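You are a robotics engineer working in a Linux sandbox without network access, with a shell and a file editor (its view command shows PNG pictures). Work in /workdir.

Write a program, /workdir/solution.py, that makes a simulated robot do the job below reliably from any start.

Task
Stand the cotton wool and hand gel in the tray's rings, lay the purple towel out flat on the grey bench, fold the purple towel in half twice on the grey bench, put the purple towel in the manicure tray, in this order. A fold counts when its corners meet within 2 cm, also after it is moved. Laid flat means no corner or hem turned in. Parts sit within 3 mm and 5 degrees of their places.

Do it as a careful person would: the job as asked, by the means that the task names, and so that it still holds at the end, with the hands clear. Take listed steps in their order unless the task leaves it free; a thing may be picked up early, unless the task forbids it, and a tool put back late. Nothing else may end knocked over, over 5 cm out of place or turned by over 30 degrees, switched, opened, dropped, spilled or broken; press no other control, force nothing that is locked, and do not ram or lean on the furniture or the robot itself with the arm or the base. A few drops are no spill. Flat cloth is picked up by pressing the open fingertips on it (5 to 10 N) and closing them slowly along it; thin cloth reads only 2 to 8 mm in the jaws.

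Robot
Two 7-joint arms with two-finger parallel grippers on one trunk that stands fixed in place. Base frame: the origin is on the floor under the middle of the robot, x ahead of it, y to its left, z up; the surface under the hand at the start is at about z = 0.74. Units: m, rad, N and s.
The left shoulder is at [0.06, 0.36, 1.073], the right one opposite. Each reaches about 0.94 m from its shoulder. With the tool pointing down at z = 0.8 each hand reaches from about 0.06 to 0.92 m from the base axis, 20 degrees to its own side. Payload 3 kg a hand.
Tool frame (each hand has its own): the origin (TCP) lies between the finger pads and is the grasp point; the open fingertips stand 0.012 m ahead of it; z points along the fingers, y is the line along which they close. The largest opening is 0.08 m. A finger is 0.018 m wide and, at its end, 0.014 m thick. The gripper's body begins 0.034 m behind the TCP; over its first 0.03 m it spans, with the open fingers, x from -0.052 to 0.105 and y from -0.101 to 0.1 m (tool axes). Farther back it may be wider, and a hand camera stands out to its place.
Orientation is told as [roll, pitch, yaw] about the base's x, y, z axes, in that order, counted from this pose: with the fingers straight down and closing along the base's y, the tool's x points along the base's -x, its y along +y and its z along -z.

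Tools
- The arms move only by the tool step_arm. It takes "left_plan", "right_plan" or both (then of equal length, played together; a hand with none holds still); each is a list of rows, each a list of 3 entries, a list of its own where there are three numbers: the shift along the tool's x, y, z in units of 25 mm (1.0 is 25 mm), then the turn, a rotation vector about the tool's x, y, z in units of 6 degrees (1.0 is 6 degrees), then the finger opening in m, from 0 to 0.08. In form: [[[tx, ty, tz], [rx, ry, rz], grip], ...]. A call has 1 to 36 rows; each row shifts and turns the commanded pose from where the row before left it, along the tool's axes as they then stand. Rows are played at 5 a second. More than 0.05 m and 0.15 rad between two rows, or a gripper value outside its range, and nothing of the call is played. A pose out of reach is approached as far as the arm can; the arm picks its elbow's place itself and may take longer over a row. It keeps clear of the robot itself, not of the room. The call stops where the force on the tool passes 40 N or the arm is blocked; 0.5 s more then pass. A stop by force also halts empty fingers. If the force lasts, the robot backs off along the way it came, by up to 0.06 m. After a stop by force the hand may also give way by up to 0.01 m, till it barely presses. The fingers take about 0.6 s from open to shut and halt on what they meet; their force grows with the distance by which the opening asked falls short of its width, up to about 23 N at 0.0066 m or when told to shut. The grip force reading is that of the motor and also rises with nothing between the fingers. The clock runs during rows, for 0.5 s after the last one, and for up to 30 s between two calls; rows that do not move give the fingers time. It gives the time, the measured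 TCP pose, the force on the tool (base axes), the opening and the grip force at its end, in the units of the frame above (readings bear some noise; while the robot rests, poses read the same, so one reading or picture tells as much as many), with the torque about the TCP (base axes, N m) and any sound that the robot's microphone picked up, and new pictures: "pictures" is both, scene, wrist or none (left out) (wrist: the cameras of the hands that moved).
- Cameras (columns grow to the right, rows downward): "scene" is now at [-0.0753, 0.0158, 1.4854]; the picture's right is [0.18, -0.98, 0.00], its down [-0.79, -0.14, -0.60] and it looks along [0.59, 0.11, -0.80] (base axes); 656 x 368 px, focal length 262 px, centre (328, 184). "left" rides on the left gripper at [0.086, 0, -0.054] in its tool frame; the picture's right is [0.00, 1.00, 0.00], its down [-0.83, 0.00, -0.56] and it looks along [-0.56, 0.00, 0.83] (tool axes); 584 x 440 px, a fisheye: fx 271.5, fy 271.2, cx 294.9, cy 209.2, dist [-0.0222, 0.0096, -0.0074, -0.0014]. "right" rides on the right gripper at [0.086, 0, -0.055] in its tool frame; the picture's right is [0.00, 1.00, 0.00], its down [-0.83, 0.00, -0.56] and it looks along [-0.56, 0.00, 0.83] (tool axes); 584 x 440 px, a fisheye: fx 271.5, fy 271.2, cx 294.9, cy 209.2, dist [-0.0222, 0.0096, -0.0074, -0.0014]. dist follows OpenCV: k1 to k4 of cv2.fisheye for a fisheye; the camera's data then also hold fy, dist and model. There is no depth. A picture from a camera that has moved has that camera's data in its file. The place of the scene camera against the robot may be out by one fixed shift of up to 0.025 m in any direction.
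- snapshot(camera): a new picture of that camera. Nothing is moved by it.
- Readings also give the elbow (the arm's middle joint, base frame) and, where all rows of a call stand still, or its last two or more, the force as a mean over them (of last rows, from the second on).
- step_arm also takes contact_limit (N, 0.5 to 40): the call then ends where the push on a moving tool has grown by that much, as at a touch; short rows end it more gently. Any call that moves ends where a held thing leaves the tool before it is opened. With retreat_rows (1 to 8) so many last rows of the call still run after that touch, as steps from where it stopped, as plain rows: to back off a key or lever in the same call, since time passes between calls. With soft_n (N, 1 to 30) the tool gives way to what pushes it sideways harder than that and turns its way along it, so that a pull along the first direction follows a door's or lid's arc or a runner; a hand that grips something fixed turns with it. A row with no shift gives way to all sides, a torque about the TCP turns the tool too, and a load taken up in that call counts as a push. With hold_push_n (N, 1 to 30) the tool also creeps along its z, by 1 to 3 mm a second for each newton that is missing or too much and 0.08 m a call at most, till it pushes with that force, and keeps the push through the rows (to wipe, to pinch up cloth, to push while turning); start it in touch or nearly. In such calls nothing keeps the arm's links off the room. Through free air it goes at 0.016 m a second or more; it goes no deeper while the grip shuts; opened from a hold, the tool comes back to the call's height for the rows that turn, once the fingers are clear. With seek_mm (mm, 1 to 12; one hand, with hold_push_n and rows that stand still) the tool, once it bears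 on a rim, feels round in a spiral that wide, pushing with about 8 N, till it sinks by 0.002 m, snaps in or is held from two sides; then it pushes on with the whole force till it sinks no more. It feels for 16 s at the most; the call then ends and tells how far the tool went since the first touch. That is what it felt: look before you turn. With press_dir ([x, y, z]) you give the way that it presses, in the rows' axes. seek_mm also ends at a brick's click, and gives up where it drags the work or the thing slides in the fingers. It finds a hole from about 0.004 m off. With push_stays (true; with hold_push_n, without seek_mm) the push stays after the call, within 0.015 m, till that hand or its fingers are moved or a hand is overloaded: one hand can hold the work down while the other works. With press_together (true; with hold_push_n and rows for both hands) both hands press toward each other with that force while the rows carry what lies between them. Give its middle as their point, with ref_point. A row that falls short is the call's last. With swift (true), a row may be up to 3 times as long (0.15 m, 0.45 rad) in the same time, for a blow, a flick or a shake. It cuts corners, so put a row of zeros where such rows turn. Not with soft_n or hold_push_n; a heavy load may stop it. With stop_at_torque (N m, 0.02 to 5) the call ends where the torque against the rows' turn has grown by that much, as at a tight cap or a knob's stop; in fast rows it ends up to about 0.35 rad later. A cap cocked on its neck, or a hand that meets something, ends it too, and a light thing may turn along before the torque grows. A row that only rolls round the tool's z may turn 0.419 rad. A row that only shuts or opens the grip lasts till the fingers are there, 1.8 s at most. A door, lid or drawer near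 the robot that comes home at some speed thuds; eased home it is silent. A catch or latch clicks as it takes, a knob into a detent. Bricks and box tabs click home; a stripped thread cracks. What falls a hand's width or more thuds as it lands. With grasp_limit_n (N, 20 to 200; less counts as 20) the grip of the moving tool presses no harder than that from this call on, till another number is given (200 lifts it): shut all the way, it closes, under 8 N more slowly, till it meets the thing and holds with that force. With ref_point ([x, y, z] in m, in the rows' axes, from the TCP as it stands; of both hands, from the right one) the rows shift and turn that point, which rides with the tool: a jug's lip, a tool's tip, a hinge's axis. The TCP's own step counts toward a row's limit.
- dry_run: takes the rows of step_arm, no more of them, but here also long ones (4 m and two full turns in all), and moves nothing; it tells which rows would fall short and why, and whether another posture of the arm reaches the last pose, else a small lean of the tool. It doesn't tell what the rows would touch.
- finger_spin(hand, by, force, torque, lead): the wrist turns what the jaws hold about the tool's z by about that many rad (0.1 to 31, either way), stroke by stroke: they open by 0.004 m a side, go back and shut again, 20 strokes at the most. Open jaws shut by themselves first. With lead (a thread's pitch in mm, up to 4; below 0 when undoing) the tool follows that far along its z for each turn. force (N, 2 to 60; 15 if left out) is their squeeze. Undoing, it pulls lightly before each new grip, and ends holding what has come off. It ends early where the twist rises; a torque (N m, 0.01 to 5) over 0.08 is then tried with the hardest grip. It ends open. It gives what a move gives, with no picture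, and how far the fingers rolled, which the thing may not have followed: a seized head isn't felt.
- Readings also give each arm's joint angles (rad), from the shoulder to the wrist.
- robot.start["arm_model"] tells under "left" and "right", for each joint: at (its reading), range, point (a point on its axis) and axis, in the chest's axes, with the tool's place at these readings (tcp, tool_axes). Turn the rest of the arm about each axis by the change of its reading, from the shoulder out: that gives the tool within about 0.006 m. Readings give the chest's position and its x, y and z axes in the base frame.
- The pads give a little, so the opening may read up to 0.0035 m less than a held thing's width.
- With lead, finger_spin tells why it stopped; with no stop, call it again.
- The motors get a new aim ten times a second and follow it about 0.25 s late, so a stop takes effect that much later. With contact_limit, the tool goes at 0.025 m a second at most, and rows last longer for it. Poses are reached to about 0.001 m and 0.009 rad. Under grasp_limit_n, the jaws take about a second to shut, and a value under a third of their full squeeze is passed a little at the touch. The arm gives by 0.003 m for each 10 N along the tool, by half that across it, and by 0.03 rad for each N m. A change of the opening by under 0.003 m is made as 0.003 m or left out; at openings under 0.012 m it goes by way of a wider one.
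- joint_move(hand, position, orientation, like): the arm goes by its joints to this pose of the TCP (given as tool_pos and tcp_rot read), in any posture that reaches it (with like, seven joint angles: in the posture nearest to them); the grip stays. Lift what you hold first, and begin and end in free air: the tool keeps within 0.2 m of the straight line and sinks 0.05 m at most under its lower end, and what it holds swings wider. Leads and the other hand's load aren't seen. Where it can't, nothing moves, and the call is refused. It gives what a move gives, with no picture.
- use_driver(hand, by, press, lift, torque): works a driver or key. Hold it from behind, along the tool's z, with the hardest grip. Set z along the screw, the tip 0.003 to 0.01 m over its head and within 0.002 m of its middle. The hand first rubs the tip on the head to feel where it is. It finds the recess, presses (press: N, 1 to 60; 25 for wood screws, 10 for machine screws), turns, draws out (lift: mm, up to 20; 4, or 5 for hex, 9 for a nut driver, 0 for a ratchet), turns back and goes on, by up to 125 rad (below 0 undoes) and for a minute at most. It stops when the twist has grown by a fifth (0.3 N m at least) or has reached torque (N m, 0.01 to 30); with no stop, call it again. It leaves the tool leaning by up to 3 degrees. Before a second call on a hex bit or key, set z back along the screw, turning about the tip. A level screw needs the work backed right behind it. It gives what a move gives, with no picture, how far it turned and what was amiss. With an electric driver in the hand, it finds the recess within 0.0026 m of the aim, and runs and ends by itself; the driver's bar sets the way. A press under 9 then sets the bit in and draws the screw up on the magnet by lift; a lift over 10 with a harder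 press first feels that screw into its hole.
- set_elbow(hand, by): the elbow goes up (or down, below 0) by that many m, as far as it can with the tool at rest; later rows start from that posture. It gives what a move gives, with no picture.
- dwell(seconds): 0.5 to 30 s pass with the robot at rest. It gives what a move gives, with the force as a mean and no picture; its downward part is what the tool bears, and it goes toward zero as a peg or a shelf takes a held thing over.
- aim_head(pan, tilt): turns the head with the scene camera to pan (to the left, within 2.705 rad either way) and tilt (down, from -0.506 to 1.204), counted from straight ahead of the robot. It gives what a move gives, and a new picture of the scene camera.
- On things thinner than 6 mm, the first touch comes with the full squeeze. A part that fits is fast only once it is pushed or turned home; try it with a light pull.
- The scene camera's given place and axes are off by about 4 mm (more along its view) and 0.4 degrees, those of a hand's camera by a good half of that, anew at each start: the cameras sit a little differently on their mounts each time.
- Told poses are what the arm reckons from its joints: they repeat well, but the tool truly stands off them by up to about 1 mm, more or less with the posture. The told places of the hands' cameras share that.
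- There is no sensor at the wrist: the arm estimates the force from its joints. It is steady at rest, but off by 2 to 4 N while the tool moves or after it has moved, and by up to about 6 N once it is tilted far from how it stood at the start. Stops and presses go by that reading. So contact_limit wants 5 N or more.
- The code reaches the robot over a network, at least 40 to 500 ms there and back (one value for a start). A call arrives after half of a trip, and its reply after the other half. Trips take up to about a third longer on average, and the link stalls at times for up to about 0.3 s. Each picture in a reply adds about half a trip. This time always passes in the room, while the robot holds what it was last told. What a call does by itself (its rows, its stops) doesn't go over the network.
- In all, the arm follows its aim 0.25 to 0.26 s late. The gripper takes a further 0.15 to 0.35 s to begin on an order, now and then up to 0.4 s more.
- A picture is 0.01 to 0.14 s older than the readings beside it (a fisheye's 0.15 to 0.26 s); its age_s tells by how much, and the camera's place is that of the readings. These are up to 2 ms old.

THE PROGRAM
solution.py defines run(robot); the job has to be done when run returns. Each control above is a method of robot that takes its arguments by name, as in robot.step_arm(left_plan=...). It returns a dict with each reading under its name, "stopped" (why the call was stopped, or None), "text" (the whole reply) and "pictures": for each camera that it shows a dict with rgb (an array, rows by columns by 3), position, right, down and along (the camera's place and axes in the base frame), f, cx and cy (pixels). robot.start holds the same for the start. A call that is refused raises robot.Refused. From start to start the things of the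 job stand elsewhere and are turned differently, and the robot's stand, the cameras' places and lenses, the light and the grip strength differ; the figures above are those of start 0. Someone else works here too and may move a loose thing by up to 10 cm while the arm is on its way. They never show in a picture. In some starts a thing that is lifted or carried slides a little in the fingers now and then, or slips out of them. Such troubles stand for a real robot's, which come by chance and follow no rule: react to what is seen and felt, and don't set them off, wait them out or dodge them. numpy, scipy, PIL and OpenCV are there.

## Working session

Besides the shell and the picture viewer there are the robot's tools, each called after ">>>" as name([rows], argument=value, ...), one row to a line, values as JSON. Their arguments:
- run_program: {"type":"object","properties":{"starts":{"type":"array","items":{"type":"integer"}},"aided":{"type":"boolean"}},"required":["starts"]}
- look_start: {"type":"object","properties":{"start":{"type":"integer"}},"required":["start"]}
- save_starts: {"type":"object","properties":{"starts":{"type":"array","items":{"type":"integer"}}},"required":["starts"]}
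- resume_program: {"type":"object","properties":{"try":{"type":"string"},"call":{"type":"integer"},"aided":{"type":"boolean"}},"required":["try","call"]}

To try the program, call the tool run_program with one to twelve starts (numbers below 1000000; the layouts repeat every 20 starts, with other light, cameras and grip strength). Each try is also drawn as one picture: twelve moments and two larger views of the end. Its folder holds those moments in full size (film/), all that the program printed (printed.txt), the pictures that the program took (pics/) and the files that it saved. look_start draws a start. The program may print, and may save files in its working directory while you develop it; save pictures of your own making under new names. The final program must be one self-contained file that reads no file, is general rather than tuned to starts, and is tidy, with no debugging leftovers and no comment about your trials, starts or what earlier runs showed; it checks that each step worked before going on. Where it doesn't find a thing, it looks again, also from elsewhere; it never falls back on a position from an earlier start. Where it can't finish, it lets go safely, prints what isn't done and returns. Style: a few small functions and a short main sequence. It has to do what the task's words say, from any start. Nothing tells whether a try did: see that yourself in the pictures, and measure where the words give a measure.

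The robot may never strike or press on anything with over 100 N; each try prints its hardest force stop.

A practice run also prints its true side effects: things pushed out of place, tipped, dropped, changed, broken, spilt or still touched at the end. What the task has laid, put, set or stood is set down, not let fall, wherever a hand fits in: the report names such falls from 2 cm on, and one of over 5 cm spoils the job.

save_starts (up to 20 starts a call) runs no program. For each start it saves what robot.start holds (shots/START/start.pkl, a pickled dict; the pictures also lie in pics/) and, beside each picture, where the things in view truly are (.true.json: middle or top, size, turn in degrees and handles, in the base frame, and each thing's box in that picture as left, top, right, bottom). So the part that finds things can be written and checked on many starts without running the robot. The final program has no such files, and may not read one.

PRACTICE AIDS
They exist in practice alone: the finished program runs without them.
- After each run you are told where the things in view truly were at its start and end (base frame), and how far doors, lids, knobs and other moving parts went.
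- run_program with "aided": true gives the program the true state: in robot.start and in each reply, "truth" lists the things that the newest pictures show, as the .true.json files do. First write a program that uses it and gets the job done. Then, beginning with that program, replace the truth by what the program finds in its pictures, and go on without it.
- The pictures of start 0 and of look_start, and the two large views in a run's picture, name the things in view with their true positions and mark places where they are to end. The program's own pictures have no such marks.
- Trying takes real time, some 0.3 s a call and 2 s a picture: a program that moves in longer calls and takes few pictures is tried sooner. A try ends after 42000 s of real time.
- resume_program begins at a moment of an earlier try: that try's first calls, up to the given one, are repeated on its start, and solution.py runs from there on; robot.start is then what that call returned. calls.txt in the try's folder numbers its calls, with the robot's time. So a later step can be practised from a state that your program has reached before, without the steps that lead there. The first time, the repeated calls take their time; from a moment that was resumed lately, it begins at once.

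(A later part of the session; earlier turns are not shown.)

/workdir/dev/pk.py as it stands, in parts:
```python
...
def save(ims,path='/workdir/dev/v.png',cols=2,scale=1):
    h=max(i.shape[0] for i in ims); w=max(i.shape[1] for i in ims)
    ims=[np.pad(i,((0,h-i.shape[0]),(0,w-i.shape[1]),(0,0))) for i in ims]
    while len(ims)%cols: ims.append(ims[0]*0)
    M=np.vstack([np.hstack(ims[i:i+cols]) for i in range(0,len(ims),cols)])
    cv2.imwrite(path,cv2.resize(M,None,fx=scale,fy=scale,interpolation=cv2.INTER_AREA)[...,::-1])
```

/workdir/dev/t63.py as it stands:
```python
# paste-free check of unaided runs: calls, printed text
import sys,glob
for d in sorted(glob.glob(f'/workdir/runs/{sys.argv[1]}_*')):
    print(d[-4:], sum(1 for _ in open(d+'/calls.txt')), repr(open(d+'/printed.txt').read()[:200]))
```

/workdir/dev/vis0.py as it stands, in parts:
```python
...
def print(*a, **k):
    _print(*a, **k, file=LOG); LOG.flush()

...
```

>>> run_program(starts=[1024,1025,1026,1027,1028,1029,1030,1031,1032,1033,1034,1035])

```text
start 1024: the program ran to its end; ended at 194 s after 75 calls; force stops 0; side effects: none; picture: runs/046_start1024/film.png
truly, at the start (base frame, m): manicure tray middle [0.477, 0.251, 0.75], turned -93.0 degrees; cotton wool jar middle [0.539, 0.506, 0.774], turned -76.0 degrees; hand gel bottle middle [0.425, 0.469, 0.784], turned -102.0 degrees; purple towel middle [0.506, -0.052, 0.761], its own corners [[0.56, -0.017, 0.743], [0.492, 0.046, 0.743], [0.395, 0.027, 0.748], [0.457, -0.232, 0.75]], 33% lying open; grey bench top [0.647, -0.31, 0.74], turned 90.0 degrees; manicure tray top [0.475, 0.208, 0.744], turned 87.0 degrees; black powder jar middle [0.546, -0.39, 0.761], turned -90.0 degrees; yellow powder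 jar middle [0.611, -0.39, 0.761], turned -90.0 degrees; green lacquer bottle middle [0.676, -0.39, 0.774], turned -90.0 degrees; purple powder jar middle [0.546, -0.455, 0.761], turned -90.0 degrees; beige powder jar middle [0.611, -0.455, 0.761], turned -90.0 degrees; red lacquer bottle middle [0.741, -0.39, 0.774], turned -90.0 degrees; orange lacquer bottle middle [0.676, -0.455, 0.774], turned -90.0 degrees
truly, at the end (base frame, m): manicure tray middle [0.477, 0.251, 0.75], turned -93.0 degrees; cotton wool jar middle [0.542, 0.348, 0.778], turned -76.0 degrees; hand gel bottle middle [0.423, 0.354, 0.788], turned -103.0 degrees; purple towel middle [0.487, 0.21, 0.757], its own corners [[0.599, 0.264, 0.761], [0.586, 0.272, 0.767], [0.594, 0.271, 0.747], [0.595, 0.269, 0.758]], 26% lying open; grey bench top [0.647, -0.31, 0.74], turned 90.0 degrees; manicure tray top [0.475, 0.208, 0.744], turned 87.0 degrees; purple powder jar middle [0.546, -0.455, 0.761], turned -90.0 degrees; black powder jar middle [0.546, -0.39, 0.761], turned -90.0 degrees; beige powder jar middle [0.611, -0.455, 0.761], turned -90.0 degrees; stepped side middle [0.639, -0.519, 0.801], turned -90.0 degrees; yellow powder jar middle [0.611, -0.39, 0.761], turned -90.0 degrees; stepped side middle [0.639, -0.571, 0.801], turned -90.0 degrees; slotted block middle [0.639, -0.545, 0.748], turned -90.0 degrees; orange lacquer bottle middle [0.676, -0.455, 0.774], turned -90.0 degrees; silver glitter pot middle [0.551, -0.665, 0.753], turned -90.0 degrees; green lacquer bottle middle [0.676, -0.39, 0.774], turned -90.0 degrees

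start 1025: the program ran to its end; ended at 218 s after 85 calls; force stops 0; side effects: none; picture: runs/046_start1025/film.png
truly, at the start (base frame, m): manicure tray middle [0.454, 0.253, 0.75], turned -174.0 degrees; cotton wool jar middle [0.509, 0.51, 0.774], turned -90.0 degrees; hand gel bottle middle [0.419, 0.483, 0.784], turned -100.0 degrees; purple towel middle [0.456, -0.128, 0.76], its own corners [[0.514, -0.091, 0.743], [0.459, -0.02, 0.743], [0.356, -0.043, 0.744], [0.396, -0.303, 0.752]], 34% lying open; grey bench top [0.647, -0.31, 0.74], turned 90.0 degrees; manicure tray top [0.41, 0.248, 0.744], turned 6.0 degrees; black powder jar middle [0.546, -0.39, 0.761], turned -90.0 degrees; yellow powder jar middle [0.611, -0.39, 0.761], turned -90.0 degrees; green lacquer bottle middle [0.676, -0.39, 0.774], turned -90.0 degrees; purple powder jar middle [0.546, -0.455, 0.761], turned -90.0 degrees; beige powder jar middle [0.611, -0.455, 0.761], turned -90.0 degrees; red lacquer bottle middle [0.741, -0.39, 0.774], turned -90.0 degrees; orange lacquer bottle middle [0.676, -0.455, 0.774], turned -90.0 degrees
truly, at the end (base frame, m): manicure tray middle [0.455, 0.249, 0.75], turned -174.0 degrees; cotton wool jar middle [0.559, 0.199, 0.778], turned -90.0 degrees; hand gel bottle middle [0.548, 0.317, 0.788], turned -108.0 degrees; purple towel middle [0.413, 0.245, 0.755], its own corners [[0.491, 0.144, 0.76], [0.488, 0.158, 0.766], [0.49, 0.149, 0.747], [0.489, 0.146, 0.755]], 26% lying open; grey bench top [0.647, -0.31, 0.74], turned 90.0 degrees; manicure tray top [0.411, 0.245, 0.744], turned 6.0 degrees; purple powder jar middle [0.546, -0.455, 0.761], turned -90.0 degrees; black powder jar middle [0.546, -0.39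, 0.761], turned -90.0 degrees; beige powder jar middle [0.611, -0.455, 0.761], turned -90.0 degrees; stepped side middle [0.639, -0.519, 0.801], turned -90.0 degrees; yellow powder jar middle [0.611, -0.39, 0.761], turned -90.0 degrees; stepped side middle [0.639, -0.571, 0.801], turned -90.0 degrees; slotted block middle [0.639, -0.545, 0.748], turned -90.0 degrees; orange lacquer bottle middle [0.676, -0.455, 0.774], turned -90.0 degrees; silver glitter pot middle [0.551, -0.665, 0.753], turned -90.0 degrees; green lacquer bottle middle [0.676, -0.39, 0.774], turned -90.0 degrees

start 1026: the program ran to its end; ended at 222 s after 89 calls; force stops 0; side effects: none; picture: runs/046_start1026/film.png
truly, at the start (base frame, m): manicure tray middle [0.557, 0.162, 0.75], turned -89.0 degrees; cotton wool jar middle [0.534, 0.402, 0.774], turned -88.0 degrees; hand gel bottle middle [0.409, 0.374, 0.784], turned -86.0 degrees; purple towel middle [0.527, -0.268, 0.761], its own corners [[0.584, -0.23, 0.743], [0.516, -0.168, 0.743], [0.412, -0.191, 0.761], [0.474, -0.444, 0.753]], 33% lying open; grey bench top [0.647, -0.41, 0.74], turned 90.0 degrees; manicure tray top [0.557, 0.119, 0.744], turned 91.0 degrees; black powder jar middle [0.546, -0.49, 0.761], turned -90.0 degrees; yellow powder jar middle [0.611, -0.49, 0.761], turned -90.0 degrees
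truly, at the end (base frame, m): manicure tray middle [0.557, 0.162, 0.75], turned -89.0 degrees; cotton wool jar middle [0.615, 0.263, 0.778], turned -88.0 degrees; hand gel bottle middle [0.495, 0.262, 0.788], turned -67.0 degrees; purple towel middle [0.555, 0.124, 0.756], its own corners [[0.661, 0.191, 0.758], [0.646, 0.196, 0.765], [0.656, 0.192, 0.747], [0.656, 0.194, 0.754]], 26% lying open; grey bench top [0.647, -0.41, 0.74], turned 90.0 degrees; manicure tray top [0.557, 0.119, 0.744], turned 91.0 degrees; black powder jar middle [0.546, -0.49, 0.761], turned -90.0 degrees; purple powder jar middle [0.546, -0.555, 0.761], turned -90.0 degrees; yellow powder jar middle [0.611, -0.49, 0.761], turned -90.0 degrees; beige powder jar middle [0.611, -0.555, 0.761], turned -90.0 degrees; green lacquer bottle middle [0.676, -0.49, 0.774], turned -90.0 degrees; stepped side middle [0.639, -0.619, 0.801], turned -90.0 degrees; orange lacquer bottle middle [0.676, -0.555, 0.774], turned -90.0 degrees; stepped side middle [0.639, -0.671, 0.801], turned -90.0 degrees; slotted block middle [0.639, -0.645, 0.748], turned -90.0 degrees; red lacquer bottle middle [0.741, -0.49, 0.774], turned -90.0 degrees

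start 1027: the program ran to its end; ended at 195 s after 77 calls; force stops 0; side effects: none; picture: runs/046_start1027/film.png
truly, at the start (base frame, m): manicure tray middle [0.534, 0.255, 0.75], turned -101.0 degrees; cotton wool jar middle [0.536, 0.497, 0.774], turned -87.0 degrees; hand gel bottle middle [0.429, 0.493, 0.784], turned -103.0 degrees; purple towel middle [0.536, -0.093, 0.761], its own corners [[0.589, -0.059, 0.743], [0.521, 0.012, 0.743], [0.431, -0.01, 0.744], [0.477, -0.269, 0.753]], 36% lying open; grey bench top [0.647, -0.31, 0.74], turned 90.0 degrees; manicure tray top [0.526, 0.212, 0.744], turned 79.0 degrees; black powder jar middle [0.546, -0.39, 0.761], turned -90.0 degrees; yellow powder jar middle [0.611, -0.39, 0.761], turned -90.0 degrees; green lacquer bottle middle [0.676, -0.39, 0.774], turned -90.0 degrees; red lacquer bottle middle [0.741, -0.39, 0.774], turned -90.0 degrees; purple powder jar middle [0.546, -0.455, 0.761], turned -90.0 degrees; beige powder jar middle [0.611, -0.455, 0.761], turned -90.0 degrees; orange lacquer bottle middle [0.676, -0.455, 0.774], turned -90.0 degrees; blue lacquer bottle middle [0.741, -0.455, 0.774], turned -90.0 degrees; stepped side middle [0.639, -0.519, 0.801], turned -90.0 degrees
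truly, at the end (base frame, m): manicure tray middle [0.534, 0.255, 0.75], turned -101.0 degrees; cotton wool jar middle [0.611, 0.342, 0.778], turned -88.0 degrees; hand gel bottle middle [0.495, 0.365, 0.788], turned -103.0 degrees; purple towel middle [0.523, 0.213, 0.756], its own corners [[0.643, 0.251, 0.759], [0.63, 0.256, 0.765], [0.637, 0.254, 0.747], [0.64, 0.254, 0.754]], 26% lying open; grey bench top [0.647, -0.31, 0.74], turned 90.0 degrees; manicure tray top [0.526, 0.212, 0.744], turned 79.0 degrees; purple powder jar middle [0.546, -0.455, 0.761], turned -90.0 degrees; black powder jar middle [0.546, -0.39, 0.761], turned -90.0 degrees; beige powder jar middle [0.611, -0.455, 0.761], turned -90.0 degrees; stepped side middle [0.639, -0.519, 0.801], turned -90.0 degrees; yellow powder jar middle [0.611, -0.39, 0.761], turned -90.0 degrees; stepped side middle [0.639, -0.571, 0.801], turned -90.0 degrees; slotted block middle [0.639, -0.545, 0.748], turned -90.0 degrees; orange lacquer bottle middle [0.676, -0.455, 0.774], turned -90.0 degrees; silver glitter pot middle [0.551, -0.665, 0.753], turned -90.0 degrees; green lacquer bottle middle [0.676, -0.39, 0.774], turned -90.0 degrees

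start 1028: the program ran to its end; ended at 207 s after 81 calls; force stops 0; side effects: none; picture: runs/046_start1028/film.png
truly, at the start (base frame, m): manicure tray middle [0.497, 0.242, 0.75], turned -81.0 degrees; cotton wool jar middle [0.497, 0.507, 0.774], turned -90.0 degrees; hand gel bottle middle [0.431, 0.454, 0.784], turned -81.0 degrees; purple towel middle [0.455, -0.073, 0.763], its own corners [[0.521, -0.055, 0.743], [0.478, 0.027, 0.743], [0.355, 0.022, 0.745], [0.354, -0.227, 0.753]], 34% lying open; grey bench top [0.647, -0.31, 0.74], turned 90.0 degrees; manicure tray top [0.504, 0.199, 0.744], turned 99.0 degrees; yellow powder jar middle [0.611, -0.39, 0.761], turned -90.0 degrees; black powder jar middle [0.546, -0.39, 0.761], turned -90.0 degrees; green lacquer bottle middle [0.676, -0.39, 0.774], turned -90.0 degrees; red lacquer bottle middle [0.741, -0.39, 0.774], turned -90.0 degrees; beige powder jar middle [0.611, -0.455, 0.761], turned -90.0 degrees; purple powder jar middle [0.546, -0.455, 0.761], turned -90.0 degrees; orange lacquer bottle middle [0.676, -0.455, 0.774], turned -90.0 degrees; blue lacquer bottle middle [0.741, -0.455, 0.774], turned -90.0 degrees
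truly, at the end (base frame, m): manicure tray middle [0.497, 0.242, 0.75], turned -81.0 degrees; cotton wool jar middle [0.541, 0.35, 0.778], turned -89.0 degrees; hand gel bottle middle [0.422, 0.332, 0.788], turned -80.0 degrees; purple towel middle [0.501, 0.197, 0.755], its own corners [[0.602, 0.273, 0.759], [0.586, 0.275, 0.766], [0.594, 0.275, 0.747], [0.596, 0.276, 0.755]], 26% lying open; grey bench top [0.647, -0.31, 0.74], turned 90.0 degrees; manicure tray top [0.504, 0.199, 0.744], turned 99.0 degrees; purple powder jar middle [0.546, -0.455, 0.761], turned -90.0 degrees; black powder jar middle [0.546, -0.39, 0.761], turned -90.0 degrees; beige powder jar middle [0.611, -0.455, 0.761], turned -90.0 degrees; stepped side middle [0.639, -0.519, 0.801], turned -90.0 degrees; yellow powder jar middle [0.611, -0.39, 0.761], turned -90.0 degrees; stepped side middle [0.639, -0.571, 0.801], turned -90.0 degrees; slotted block middle [0.639, -0.545, 0.748], turned -90.0 degrees; orange lacquer bottle middle [0.676, -0.455, 0.774], turned -90.0 degrees; silver glitter pot middle [0.551, -0.665, 0.753], turned -90.0 degrees; green lacquer bottle middle [0.676, -0.39, 0.774], turned -90.0 degrees

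start 1029: the program ran to its end; ended at 222 s after 84 calls; force stops 0; side effects: none; picture: runs/046_start1029/film.png
truly, at the start (base frame, m): manicure tray middle [0.438, 0.243, 0.75], turned -93.0 degrees; cotton wool jar middle [0.508, 0.446, 0.774], turned -94.0 degrees; hand gel bottle middle [0.418, 0.471, 0.784], turned -61.0 degrees; purple towel middle [0.476, -0.068, 0.761], its own corners [[0.529, -0.029, 0.743], [0.46, 0.031, 0.743], [0.362, 0.008, 0.746], [0.431, -0.247, 0.751]], 33% lying open; grey bench top [0.647, -0.31, 0.74], turned 90.0 degrees; manicure tray top [0.436, 0.199, 0.744], turned 87.0 degrees; yellow powder jar middle [0.611, -0.39, 0.761], turned -90.0 degrees; green lacquer bottle middle [0.676, -0.39, 0.774], turned -90.0 degrees; black powder jar middle [0.546, -0.39, 0.761], turned -90.0 degrees; red lacquer bottle middle [0.741, -0.39, 0.774], turned -90.0 degrees; beige powder jar middle [0.611, -0.455, 0.761], turned -90.0 degrees; orange lacquer bottle middle [0.676, -0.455, 0.774], turned -90.0 degrees; purple powder jar middle [0.546, -0.455, 0.761], turned -90.0 degrees
truly, at the end (base frame, m): manicure tray middle [0.438, 0.242, 0.75], turned -93.0 degrees; cotton wool jar middle [0.502, 0.339, 0.778], turned -94.0 degrees; hand gel bottle middle [0.383, 0.344, 0.788], turned -62.0 degrees; purple towel middle [0.444, 0.197, 0.756], its own corners [[0.559, 0.249, 0.76], [0.544, 0.248, 0.766], [0.556, 0.251, 0.747], [0.556, 0.252, 0.755]], 26% lying open; grey bench top [0.647, -0.31, 0.74], turned 90.0 degrees; manicure tray top [0.436, 0.199, 0.744], turned 87.0 degrees; purple powder jar middle [0.546, -0.455, 0.761], turned -90.0 degrees; black powder jar middle [0.546, -0.39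, 0.761], turned -90.0 degrees; beige powder jar middle [0.611, -0.455, 0.761], turned -90.0 degrees; stepped side middle [0.639, -0.519, 0.801], turned -90.0 degrees; yellow powder jar middle [0.611, -0.39, 0.761], turned -90.0 degrees; stepped side middle [0.639, -0.571, 0.801], turned -90.0 degrees; slotted block middle [0.639, -0.545, 0.748], turned -90.0 degrees; orange lacquer bottle middle [0.676, -0.455, 0.774], turned -90.0 degrees; silver glitter pot middle [0.551, -0.665, 0.753], turned -90.0 degrees; green lacquer bottle middle [0.676, -0.39, 0.774], turned -90.0 degrees

start 1030: the program ran to its end; ended at 186 s after 75 calls; force stops 0; side effects: none; picture: runs/046_start1030/film.png
truly, at the start (base frame, m): manicure tray middle [0.464, 0.257, 0.75], turned -99.0 degrees; cotton wool jar middle [0.504, 0.5, 0.774], turned -93.0 degrees; hand gel bottle middle [0.411, 0.483, 0.784], turned -97.0 degrees; purple towel middle [0.486, -0.085, 0.761], its own corners [[0.553, -0.063, 0.743], [0.502, 0.017, 0.743], [0.419, 0.034, 0.758], [0.378, -0.227, 0.752]], 33% lying open; grey bench top [0.647, -0.31, 0.74], turned 90.0 degrees; manicure tray top [0.457, 0.214, 0.744], turned 81.0 degrees; green lacquer bottle middle [0.676, -0.39, 0.774], turned -90.0 degrees; yellow powder jar middle [0.611, -0.39, 0.761], turned -90.0 degrees; black powder jar middle [0.546, -0.39, 0.761], turned -90.0 degrees; red lacquer bottle middle [0.741, -0.39, 0.774], turned -90.0 degrees; orange lacquer bottle middle [0.676, -0.455, 0.774], turned -90.0 degrees; beige powder jar middle [0.611, -0.455, 0.761], turned -90.0 degrees; purple powder jar middle [0.546, -0.455, 0.761], turned -90.0 degrees; blue lacquer bottle middle [0.741, -0.455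, 0.774], turned -90.0 degrees
truly, at the end (base frame, m): manicure tray middle [0.464, 0.257, 0.75], turned -99.0 degrees; cotton wool jar middle [0.537, 0.347, 0.778], turned -93.0 degrees; hand gel bottle middle [0.42, 0.365, 0.788], turned -97.0 degrees; purple towel middle [0.467, 0.21, 0.756], its own corners [[0.587, 0.246, 0.76], [0.574, 0.247, 0.766], [0.584, 0.255, 0.747], [0.586, 0.248, 0.755]], 26% lying open; grey bench top [0.647, -0.31, 0.74], turned 90.0 degrees; manicure tray top [0.457, 0.214, 0.744], turned 81.0 degrees; purple powder jar middle [0.546, -0.455, 0.761], turned -90.0 degrees; black powder jar middle [0.546, -0.39, 0.761], turned -90.0 degrees; beige powder jar middle [0.611, -0.455, 0.761], turned -90.0 degrees; stepped side middle [0.639, -0.519, 0.801], turned -90.0 degrees; yellow powder jar middle [0.611, -0.39, 0.761], turned -90.0 degrees; stepped side middle [0.639, -0.571, 0.801], turned -90.0 degrees; slotted block middle [0.639, -0.545, 0.748], turned -90.0 degrees; orange lacquer bottle middle [0.676, -0.455, 0.774], turned -90.0 degrees; silver glitter pot middle [0.551, -0.665, 0.753], turned -90.0 degrees; green lacquer bottle middle [0.676, -0.39, 0.774], turned -90.0 degrees

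start 1031: the program ran to its end; ended at 212 s after 76 calls; force stops 0; side effects: none; picture: runs/046_start1031/film.png
truly, at the start (base frame, m): manicure tray middle [0.438, 0.243, 0.75], turned -88.0 degrees; cotton wool jar middle [0.527, 0.471, 0.774], turned -106.0 degrees; hand gel bottle middle [0.409, 0.492, 0.784], turned -85.0 degrees; purple towel middle [0.459, -0.071, 0.764], its own corners [[0.51, -0.031, 0.743], [0.436, 0.026, 0.743], [0.338, -0.011, 0.744], [0.409, -0.241, 0.754]], 32% lying open; grey bench top [0.647, -0.31, 0.74], turned 90.0 degrees; manicure tray top [0.439, 0.199, 0.744], turned 92.0 degrees; green lacquer bottle middle [0.676, -0.39, 0.774], turned -90.0 degrees; yellow powder jar middle [0.611, -0.39, 0.761], turned -90.0 degrees; black powder jar middle [0.546, -0.39, 0.761], turned -90.0 degrees; red lacquer bottle middle [0.741, -0.39, 0.774], turned -90.0 degrees; orange lacquer bottle middle [0.676, -0.455, 0.774], turned -90.0 degrees; beige powder jar middle [0.611, -0.455, 0.761], turned -90.0 degrees; purple powder jar middle [0.546, -0.455, 0.761], turned -90.0 degrees; blue lacquer bottle middle [0.741, -0.455, 0.774], turned -90.0 degrees
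truly, at the end (base frame, m): manicure tray middle [0.438, 0.243, 0.75], turned -88.0 degrees; cotton wool jar middle [0.494, 0.344, 0.778], turned -106.0 degrees; hand gel bottle middle [0.374, 0.341, 0.788], turned -84.0 degrees; purple towel middle [0.44, 0.195, 0.756], its own corners [[0.552, 0.252, 0.761], [0.537, 0.259, 0.767], [0.548, 0.259, 0.747], [0.548, 0.257, 0.758]], 26% lying open; grey bench top [0.647, -0.31, 0.74], turned 90.0 degrees; manicure tray top [0.439, 0.199, 0.744], turned 92.0 degrees; purple powder jar middle [0.546, -0.455, 0.761], turned -90.0 degrees; black powder jar middle [0.546, -0.39, 0.761], turned -90.0 degrees; beige powder jar middle [0.611, -0.455, 0.761], turned -90.0 degrees; stepped side middle [0.639, -0.519, 0.801], turned -90.0 degrees; yellow powder jar middle [0.611, -0.39, 0.761], turned -90.0 degrees; stepped side middle [0.639, -0.571, 0.801], turned -90.0 degrees; slotted block middle [0.639, -0.545, 0.748], turned -90.0 degrees; orange lacquer bottle middle [0.676, -0.455, 0.774], turned -90.0 degrees; silver glitter pot middle [0.551, -0.665, 0.753], turned -90.0 degrees; green lacquer bottle middle [0.676, -0.39, 0.774], turned -90.0 degrees

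start 1032: the program ran to its end; ended at 184 s after 74 calls; force stops 0; side effects: none; picture: runs/046_start1032/film.png
truly, at the start (base frame, m): manicure tray middle [0.466, 0.263, 0.75], turned -83.0 degrees; cotton wool jar middle [0.49, 0.48, 0.774], turned -67.0 degrees; hand gel bottle middle [0.403, 0.467, 0.784], turned -74.0 degrees; purple towel middle [0.503, -0.045, 0.762], its own corners [[0.567, -0.014, 0.743], [0.517, 0.06, 0.743], [0.391, 0.034, 0.75], [0.421, -0.201, 0.753]], 31% lying open; grey bench top [0.647, -0.31, 0.74], turned 90.0 degrees; manicure tray top [0.471, 0.22, 0.744], turned 97.0 degrees; yellow powder jar middle [0.611, -0.39, 0.761], turned -90.0 degrees; green lacquer bottle middle [0.676, -0.39, 0.774], turned -90.0 degrees; black powder jar middle [0.546, -0.39, 0.761], turned -90.0 degrees; red lacquer bottle middle [0.741, -0.39, 0.774], turned -90.0 degrees; beige powder jar middle [0.611, -0.455, 0.761], turned -90.0 degrees; orange lacquer bottle middle [0.676, -0.455, 0.774], turned -90.0 degrees; purple powder jar middle [0.546, -0.455, 0.761], turned -90.0 degrees; blue lacquer bottle middle [0.741, -0.455, 0.774], turned -90.0 degrees; stepped side middle [0.639, -0.519, 0.801], turned -90.0 degrees; slotted block middle [0.639, -0.545, 0.748], turned -90.0 degrees
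truly, at the end (base frame, m): manicure tray middle [0.466, 0.264, 0.75], turned -83.0 degrees; cotton wool jar middle [0.513, 0.372, 0.778], turned -67.0 degrees; hand gel bottle middle [0.393, 0.356, 0.788], turned -73.0 degrees; purple towel middle [0.468, 0.219, 0.756], its own corners [[0.571, 0.289, 0.758], [0.558, 0.296, 0.766], [0.564, 0.295, 0.747], [0.565, 0.293, 0.756]], 26% lying open; grey bench top [0.647, -0.31, 0.74], turned 90.0 degrees; manicure tray top [0.471, 0.221, 0.744], turned 97.0 degrees; purple powder jar middle [0.546, -0.455, 0.761], turned -90.0 degrees; black powder jar middle [0.546, -0.39, 0.761], turned -90.0 degrees; beige powder jar middle [0.611, -0.455, 0.761], turned -90.0 degrees; stepped side middle [0.639, -0.519, 0.801], turned -90.0 degrees; yellow powder jar middle [0.611, -0.39, 0.761], turned -90.0 degrees; stepped side middle [0.639, -0.571, 0.801], turned -90.0 degrees; slotted block middle [0.639, -0.545, 0.748], turned -90.0 degrees; orange lacquer bottle middle [0.676, -0.455, 0.774], turned -90.0 degrees; silver glitter pot middle [0.551, -0.665, 0.753], turned -90.0 degrees; green lacquer bottle middle [0.676, -0.39, 0.774], turned -90.0 degrees

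start 1033: the program ran to its end; ended at 184 s after 77 calls; force stops 0; side effects: none; picture: runs/046_start1033/film.png
truly, at the start (base frame, m): manicure tray middle [0.433, 0.147, 0.75], turned -92.0 degrees; cotton wool jar middle [0.545, 0.399, 0.774], turned -103.0 degrees; hand gel bottle middle [0.41, 0.385, 0.784], turned -84.0 degrees; purple towel middle [0.547, -0.261, 0.76], its own corners [[0.598, -0.215, 0.743], [0.527, -0.156, 0.743], [0.436, -0.192, 0.76], [0.516, -0.443, 0.753]], 33% lying open; grey bench top [0.647, -0.41, 0.74], turned 90.0 degrees; manicure tray top [0.432, 0.104, 0.744], turned 88.0 degrees; black powder jar middle [0.546, -0.49, 0.761], turned -90.0 degrees; yellow powder jar middle [0.611, -0.49, 0.761], turned -90.0 degrees; purple powder jar middle [0.546, -0.555, 0.761], turned -90.0 degrees; green lacquer bottle middle [0.676, -0.49, 0.774], turned -90.0 degrees; beige powder jar middle [0.611, -0.555, 0.761], turned -90.0 degrees; red lacquer bottle middle [0.741, -0.49, 0.774], turned -90.0 degrees; orange lacquer bottle middle [0.676, -0.555, 0.774], turned -90.0 degrees
truly, at the end (base frame, m): manicure tray middle [0.433, 0.147, 0.75], turned -92.0 degrees; cotton wool jar middle [0.495, 0.246, 0.778], turned -103.0 degrees; hand gel bottle middle [0.376, 0.249, 0.788], turned -84.0 degrees; purple towel middle [0.428, 0.102, 0.756], its own corners [[0.541, 0.156, 0.758], [0.529, 0.16, 0.766], [0.537, 0.158, 0.747], [0.539, 0.16, 0.753]], 26% lying open; grey bench top [0.647, -0.41, 0.74], turned 90.0 degrees; manicure tray top [0.432, 0.104, 0.744], turned 88.0 degrees; black powder jar middle [0.546, -0.49, 0.761], turned -90.0 degrees; purple powder jar middle [0.546, -0.555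, 0.761], turned -90.0 degrees; yellow powder jar middle [0.611, -0.49, 0.761], turned -90.0 degrees; beige powder jar middle [0.611, -0.555, 0.761], turned -90.0 degrees; green lacquer bottle middle [0.676, -0.49, 0.774], turned -90.0 degrees; stepped side middle [0.639, -0.619, 0.801], turned -90.0 degrees; orange lacquer bottle middle [0.676, -0.555, 0.774], turned -90.0 degrees; stepped side middle [0.639, -0.671, 0.801], turned -90.0 degrees; slotted block middle [0.639, -0.645, 0.748], turned -90.0 degrees; red lacquer bottle middle [0.741, -0.49, 0.774], turned -90.0 degrees

start 1034: the program ran to its end; ended at 208 s after 81 calls; force stops 0; side effects: none; picture: runs/046_start1034/film.png
truly, at the start (base frame, m): manicure tray middle [0.492, 0.364, 0.75], turned -87.0 degrees; cotton wool jar middle [0.52, 0.597, 0.774], turned -116.0 degrees; hand gel bottle middle [0.422, 0.597, 0.784], turned -74.0 degrees; purple towel middle [0.518, 0.023, 0.762], its own corners [[0.58, 0.051, 0.743], [0.525, 0.125, 0.743], [0.426, 0.116, 0.744], [0.433, -0.142, 0.753]], 35% lying open; grey bench top [0.647, -0.21, 0.74], turned 90.0 degrees; manicure tray top [0.494, 0.321, 0.744], turned 93.0 degrees; black powder jar middle [0.546, -0.29, 0.761], turned -90.0 degrees; yellow powder jar middle [0.611, -0.29, 0.761], turned -90.0 degrees; green lacquer bottle middle [0.676, -0.29, 0.774], turned -90.0 degrees; red lacquer bottle middle [0.741, -0.29, 0.774], turned -90.0 degrees; purple powder jar middle [0.546, -0.355, 0.761], turned -90.0 degrees; beige powder jar middle [0.611, -0.355, 0.761], turned -90.0 degrees; orange lacquer bottle middle [0.676, -0.355, 0.774], turned -90.0 degrees
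truly, at the end (base frame, m): manicure tray middle [0.492, 0.364, 0.75], turned -87.0 degrees; cotton wool jar middle [0.545, 0.468, 0.778], turned -117.0 degrees; hand gel bottle middle [0.426, 0.461, 0.788], turned -73.0 degrees; purple towel middle [0.498, 0.32, 0.757], its own corners [[0.606, 0.389, 0.754], [0.596, 0.391, 0.763], [0.588, 0.39, 0.747], [0.592, 0.388, 0.752]], 26% lying open; grey bench top [0.647, -0.21, 0.74], turned 90.0 degrees; manicure tray top [0.494, 0.321, 0.744], turned 93.0 degrees; silver glitter pot middle [0.551, -0.565, 0.753], turned -90.0 degrees; purple powder jar middle [0.546, -0.355, 0.761], turned -90.0 degrees; stepped side middle [0.639, -0.471, 0.801], turned -90.0 degrees; stepped side middle [0.639, -0.419, 0.801], turned -90.0 degrees; beige powder jar middle [0.611, -0.355, 0.761], turned -90.0 degrees; gold glitter pot middle [0.551, -0.635, 0.753], turned -90.0 degrees; slotted block middle [0.639, -0.445, 0.748], turned -90.0 degrees; black powder jar middle [0.546, -0.29, 0.761], turned -90.0 degrees; orange lacquer bottle middle [0.676, -0.355, 0.774], turned -90.0 degrees; yellow powder jar middle [0.611, -0.29, 0.761], turned -90.0 degrees

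start 1035: the program ran to its end; ended at 193 s after 75 calls; force stops 0; side effects: none; picture: runs/046_start1035/film.png
truly, at the start (base frame, m): manicure tray middle [0.491, 0.269, 0.75], turned -88.0 degrees; cotton wool jar middle [0.501, 0.473, 0.774], turned -78.0 degrees; hand gel bottle middle [0.404, 0.49, 0.784], turned -73.0 degrees; purple towel middle [0.476, -0.181, 0.761], its own corners [[0.525, -0.136, 0.743], [0.457, -0.076, 0.743], [0.359, -0.113, 0.745], [0.446, -0.361, 0.753]], 34% lying open; grey bench top [0.647, -0.31, 0.74], turned 90.0 degrees; manicure tray top [0.492, 0.225, 0.744], turned 92.0 degrees; green lacquer bottle middle [0.676, -0.39, 0.774], turned -90.0 degrees; yellow powder jar middle [0.611, -0.39, 0.761], turned -90.0 degrees; red lacquer bottle middle [0.741, -0.39, 0.774], turned -90.0 degrees; black powder jar middle [0.546, -0.39, 0.761], turned -90.0 degrees; orange lacquer bottle middle [0.676, -0.455, 0.774], turned -90.0 degrees; beige powder jar middle [0.611, -0.455, 0.761], turned -90.0 degrees; blue lacquer bottle middle [0.741, -0.455, 0.774], turned -90.0 degrees; purple powder jar middle [0.546, -0.455, 0.761], turned -90.0 degrees; stepped side middle [0.639, -0.519, 0.801], turned -90.0 degrees
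truly, at the end (base frame, m): manicure tray middle [0.491, 0.269, 0.75], turned -88.0 degrees; cotton wool jar middle [0.548, 0.372, 0.778], turned -78.0 degrees; hand gel bottle middle [0.429, 0.367, 0.788], turned -72.0 degrees; purple towel middle [0.493, 0.223, 0.756], its own corners [[0.605, 0.28, 0.759], [0.59, 0.285, 0.765], [0.601, 0.285, 0.747], [0.6, 0.283, 0.754]], 26% lying open; grey bench top [0.647, -0.31, 0.74], turned 90.0 degrees; manicure tray top [0.492, 0.225, 0.744], turned 92.0 degrees; purple powder jar middle [0.546, -0.455, 0.761], turned -90.0 degrees; black powder jar middle [0.546, -0.39, 0.761], turned -90.0 degrees; beige powder jar middle [0.611, -0.455, 0.761], turned -90.0 degrees; stepped side middle [0.639, -0.519, 0.801], turned -90.0 degrees; yellow powder jar middle [0.611, -0.39, 0.761], turned -90.0 degrees; stepped side middle [0.639, -0.571, 0.801], turned -90.0 degrees; slotted block middle [0.639, -0.545, 0.748], turned -90.0 degrees; orange lacquer bottle middle [0.676, -0.455, 0.774], turned -90.0 degrees; silver glitter pot middle [0.551, -0.665, 0.753], turned -90.0 degrees; green lacquer bottle middle [0.676, -0.39, 0.774], turned -90.0 degrees
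```

View /workdir/runs/044_start1021/film.png

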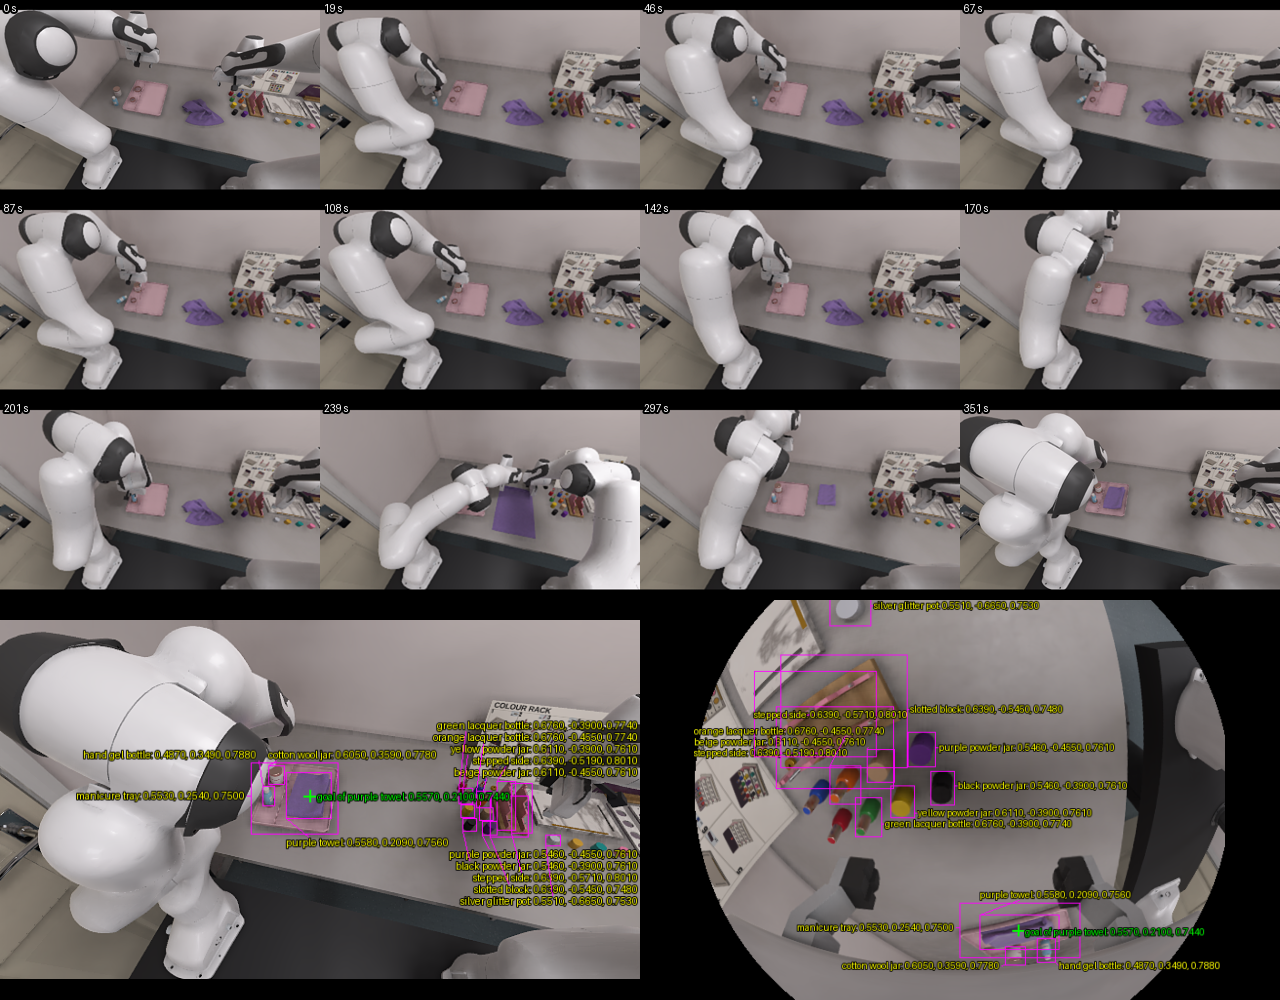

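```bash
cd /workdir; md5sum solution.py dev/final_c.py; python3 dev/t63.py 046; cat > dev/t70.py <<'EOF'
import numpy as np, itertools
D={
1024:([0.477,0.251,-93],[0.542,0.348],[0.423,0.354],[[0.599,0.264,0.761],[0.586,0.272,0.767],[0.594,0.271,0.747],[0.595,0.269,0.758]]),
1025:([0.455,0.249,-174],[0.559,0.199],[0.548,0.317],[[0.491,0.144,0.76],[0.488,0.158,0.766],[0.49,0.149,0.747],[0.489,0.146,0.755]]),
1026:([0.557,0.162,-89],[0.615,0.263],[0.495,0.262],[[0.661,0.191,0.758],[0.646,0.196,0.765],[0.656,0.192,0.747],[0.656,0.194,0.754]]),
1027:([0.534,0.255,-101],[0.611,0.342],[0.495,0.365],[[0.643,0.251,0.759],[0.63,0.256,0.765],[0.637,0.254,0.747],[0.64,0.254,0.754]]),
1028:([0.497,0.242,-81],[0.541,0.35],[0.422,0.332],[[0.602,0.273,0.759],[0.586,0.275,0.766],[0.594,0.275,0.747],[0.596,0.276,0.755]]),
1029:([0.438,0.242,-93],[0.502,0.339],[0.383,0.344],[[0.559,0.249,0.76],[0.544,0.248,0.766],[0.556,0.251,0.747],[0.556,0.252,0.755]]),
1030:([0.464,0.257,-99],[0.537,0.347],[0.42,0.365],[[0.587,0.246,0.76],[0.574,0.247,0.766],[0.584,0.255,0.747],[0.586,0.248,0.755]]),
1031:([0.438,0.243,-88],[0.494,0.344],[0.374,0.341],[[0.552,0.252,0.761],[0.537,0.259,0.767],[0.548,0.259,0.747],[0.548,0.257,0.758]]),
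1032:([0.466,0.264,-83],[0.513,0.372],[0.393,0.356],[[0.571,0.289,0.758],[0.558,0.296,0.766],[0.564,0.295,0.747],[0.565,0.293,0.756]]),
1033:([0.433,0.147,-92],[0.495,0.246],[0.376,0.249],[[0.541,0.156,0.758],[0.529,0.16,0.766],[0.537,0.158,0.747],[0.539,0.16,0.753]]),
1034:([0.492,0.364,-87],[0.545,0.468],[0.426,0.461],[[0.606,0.389,0.754],[0.596,0.391,0.763],[0.588,0.39,0.747],[0.592,0.388,0.752]]),
1035:([0.491,0.269,-88],[0.548,0.372],[0.429,0.367],[[0.605,0.28,0.759],[0.59,0.285,0.765],[0.601,0.285,0.747],[0.6,0.283,0.754]]),
}
for s,(t,j,g,c) in D.items():
    c=np.array(c); a=np.radians(t[2]); R=np.array([[np.cos(a),np.sin(a)],[-np.sin(a),np.cos(a)]])
    h=max(np.linalg.norm((p-q)[:2]) for p,q in itertools.combinations(c,2)); d=max(np.linalg.norm(p-q) for p,q in itertools.combinations(c,2))
    print(s,'level %.1f  3D %.1f'%(h*1e3,d*1e3),'jar',np.round(R@(np.array(j)-t[:2])*1e3,1),'gel',np.round(R@(np.array(g)-t[:2])*1e3,1))
EOF
python3 dev/t70.py; grep -n "RING\|WELL_PLACE =" dev/p3_see.py dev/p1_geo.py | head
```

```text
3e48e0c50a75d084b368489aa8507234  solution.py
3e48e0c50a75d084b368489aa8507234  dev/final_c.py
1024 75 ''
1025 85 ''
1026 89 ''
1027 77 ''
1028 81 ''
1029 84 ''
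1030 75 ''
1031 76 ''
1032 74 ''
1033 77 ''
1034 81 ''
1035 75 ''
1024 level 15.3  3D 21.6 jar [-100.3   59.8] gel [-100.   -59.3]
1025 level 14.3  3D 21.1 jar [-98.2  60.6] gel [-99.6 -57.9]
1026 level 15.8  3D 21.0 jar [-100.    59.8] gel [-101.1  -60.2]
1027 level 13.9  3D 19.4 jar [-100.1   59. ] gel [-100.5  -59.3]
1028 level 16.1  3D 20.6 jar [-99.8  60.4] gel [-100.6  -60. ]
1029 level 15.0  3D 22.7 jar [-100.2   58.8] gel [-99.  -60.3]
1030 level 13.0  3D 22.9 jar [-100.3   58. ] gel [-99.8 -60.4]
1031 level 16.6  3D 22.8 jar [-99.   59.5] gel [-100.2  -60.5]
1032 level 14.8  3D 19.9 jar [-101.5   59.8] gel [-100.2  -61.2]
1033 level 12.6  3D 20.7 jar [-101.1   58.5] gel [-99.9 -60.5]
1034 level 18.0  3D 19.3 jar [-101.1   58.4] gel [-100.3  -60.8]
1035 level 15.8  3D 21.1 jar [-100.9   60.6] gel [-100.1  -58.5]
dev/p1_geo.py:34:TRAY_SIZE, WELL_PLACE = np.array([0.29, 0.33]), (0.043, 0.0)
```

```bash
cd /workdir; python3 dev/t64.py $(for s in 1024 1025 1026 1027 1028 1029; do echo 046:$s:6; done) ; cp dev/v.png dev/v2.png; python3 dev/t64.py $(for s in 1030 1031 1032 1033 1034 1035; do echo 046:$s:6; done); python3 -c "
from PIL import Image
print(Image.open('dev/v.png').size, Image.open('dev/v2.png').size)"
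```

```text
(2448, 1428) (2448, 1428)
```

```bash
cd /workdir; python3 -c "
from PIL import Image
a=Image.open('dev/v2.png');b=Image.open('dev/v.png')
im=Image.new('RGB',(a.width,a.height*2));im.paste(a,(0,0));im.paste(b,(0,a.height));im.resize((1350,1575)).save('dev/v.png')"; cat dev/t60.py; for r in 039 041 043; do python3 dev/t60.py $r; done
```

```text
import sys,glob,re,numpy as np
def corners(l): return np.array([[0,0]]+[list(map(int,x.split())) for x in l.split('rel ')[1].split(',')])
def rot(v,deg): a=np.radians(deg); return v@np.array([[np.cos(a),-np.sin(a)],[np.sin(a),np.cos(a)]])
for run in sys.argv[1:]:
  for d in sorted(glob.glob(f'/workdir/runs/{run}_*')):
    s=''; deg=0; seen=False
    for l in open(d+'/log.txt'):
        if 'lies_as True' in l: deg=int(re.search(r'deg (-?\d+)',l).group(1))
        if 'fold_lengthwise open' in l:
            K=rot(corners(l),deg); w=l.split()
            s='F1 top %2s z0 %2s z3 %2s near(%3d %3d) far(%3d %3d)'%(w[6],w[8],w[11],*(K[0]-K[1]),*(K[3]-K[2])); seen=False
        if 'fold_across open' in l and not seen:
            seen=True; K=rot(corners(l),deg); D=np.linalg.norm(K[:,None]-K[None],axis=2)
            s+=' F2 c0(%3d %3d) c3(%3d %3d) c1(%3d %3d) M%2d'%(*(K[0]-K[2]),*(K[3]-K[2]),*(K[1]-K[2]),D.max())
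        if l.startswith('END') and 'MAX' in l: s+=' END '+re.search(r'MAX (\d+)',l).group(1)
    print(d[-12:].replace('_start',' '),s)
039 332 F1 top 21 z0  9 z3 21 near( 13  -8) far( -3  -5)
039 333 F1 top 25 z0 15 z3 22 near( 10   5) far(  4  -2)
039 334 F1 top 24 z0 13 z3 21 near( 11   5) far(  7  -3)
039 335 F1 top 26 z0 13 z3 21 near( 13   5) far(  0  -4)
039 336 F1 top 24 z0 15 z3 21 near( 10   2) far(  0  -5)
039 337 F1 top 25 z0  9 z3 22 near( 10  10) far(  5  -5)
039 338 F1 top 24 z0 15 z3 22 near(  9   3) far(  3  -3)
039 339 F1 top 22 z0 20 z3 21 near( 13   0) far(  5 -13)
039 340 F1 top 26 z0 12 z3 22 near( 12   6) far(  8  -5)
039 343 F1 top 26 z0 13 z3 21 near(  9   7) far(  3  -6)
039 345 F1 top 26 z0 14 z3 22 near(  9  10) far(  4  -5)
039 350 F1 top 25 z0 12 z3 22 near(  8   6) far(  4  -6)
041 351 F1 top 26 z0 17 z3 21 near( 12   6) far(  7  -8) F2 c0( 11  -6) c3(  7  -3) c1( -1  -5) M13 END 14
041 352 F1 top 22 z0  9 z3 22 near(  8   1) far(  3  -7) F2 c0( 11  -1) c3(  4  -1) c1( -2   2) M15 END 16
041 353 F1 top 25 z0 11 z3 22 near( 11   7) far(  9 -11) F2 c0( 11   1) c3(  9  -5) c1(  0  -1) M11 END 14
041 354 F1 top 21 z0 13 z3 20 near( 13  -5) far(  8 -13) F2 c0(  6  -9) c3(  7  -9) c1( -2  -1) M13 END 19
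041 355 F1 top 25 z0 20 z3 22 near( 16  -9) far(  0  -4) F2 c0(  5  -7) c3(  0   0) c1( -9   5) M19 END 24
041 356 F1 top 25 z0 13 z3 21 near( 11   6) far(  6  -7) F2 c0( 11  -6) c3(  5  -2) c1( -3  -6) M15 END 13
041 357 F1 top 24 z0 12 z3 22 near( 10   2) far(  5  -5) F2 c0( 10   0) c3(  7   0) c1( -3   1) M15 END 15
041 358 F1 top 23 z0 10 z3 21 near( 11   3) far(  4  -5) F2 c0( 10  -6) c3(  3  -1) c1( -4   0) M15 END 14
041 359 F1 top 26 z0 13 z3 21 near( 11   6) far(  7  -3) F2 c0( 11  -1) c3(  7   2) c1( -3  -1) M14 END 14
041 360 F1 top 26 z0 13 z3 22 near(  9   4) far(  4  -6) F2 c0(  9  -3) c3(  4  -1) c1( -6  -3) M16 END 13
041 361 F1 top 25 z0 13 z3 20 near( 10  11) far(  6  -1) F2 c0( 11  -1) c3(  6   2) c1( -3  -3) M14 END 13
041 362 F1 top 26 z0 10 z3 21 near(  8   5) far(  6  -1) F2 c0( 10  -2) c3(  7   2) c1( -3   0) M15 END 14
043 367 F1 top 25 z0 11 z3 20 near(  9   1) far(  6  -3) F2 c0(  9   2) c3(  6   1) c1( -5   6) M15 END 16
043 368 F1 top 27 z0  9 z3 21 near( 11  -4) far(  8  -3) F2 c0( 16  -9) c3(  6   0) c1(  4  -1) M18 END 16
043 369 F1 top 24 z0 12 z3 22 near(  9   4) far(  5  -3) F2 c0( 10  -4) c3(  5   0) c1( -2  -2) M13 END 15
043 370 F1 top 26 z0  8 z3 20 near( 11  12) far( 11  -3) F2 c0( 13   1) c3( 12   0) c1( -1  -4) M15 END 14
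043 371 F1 top 22 z0  9 z3 22 near(  8   0) far(  5  -4) F2 c0( 13  -5) c3(  5   0) c1(  2   0) M14 END 13
043 372 F1 top 26 z0  9 z3 21 near( 11   8) far(  6  -3) F2 c0( 16   0) c3(  7   0) c1(  3   0) M16 END 13
043 375 F1 top 26 z0  4 z3 21 near( 11  14) far(  5  -2) F2 c0(  8   7) c3(  4   1) c1( -4  -1) M16 END 13
043 377 F1 top 25 z0  7 z3 22 near(  3   5) far(  1   4) F2 c0(  8   3) c3(  0   8) c1( -7   5) M16 END 14
043 380 F1 top 26 z0  9 z3 21 near(  9   6) far(  4  -4) F2 c0(  9  -2) c3(  4   0) c1( -3  -5) M13 END 11
043 382 F1 top 26 z0 15 z3 22 near( 10   3) far(  6  -2) F2 c0( 10   0) c3(  6   3) c1( -4   2) M14 END 13
043 383 F1 top 24 z0 12 z3 21 near(  5  -1) far(  6  -1) F2 c0( 13  -3) c3(  5   3) c1(  0   1) M13 END 16
043 394 F1 top 26 z0 11 z3 21 near( 13   6) far(  3  -5) F2 c0( 10   5) c3(  2   1) c1(  4   3) M12 END 8
```

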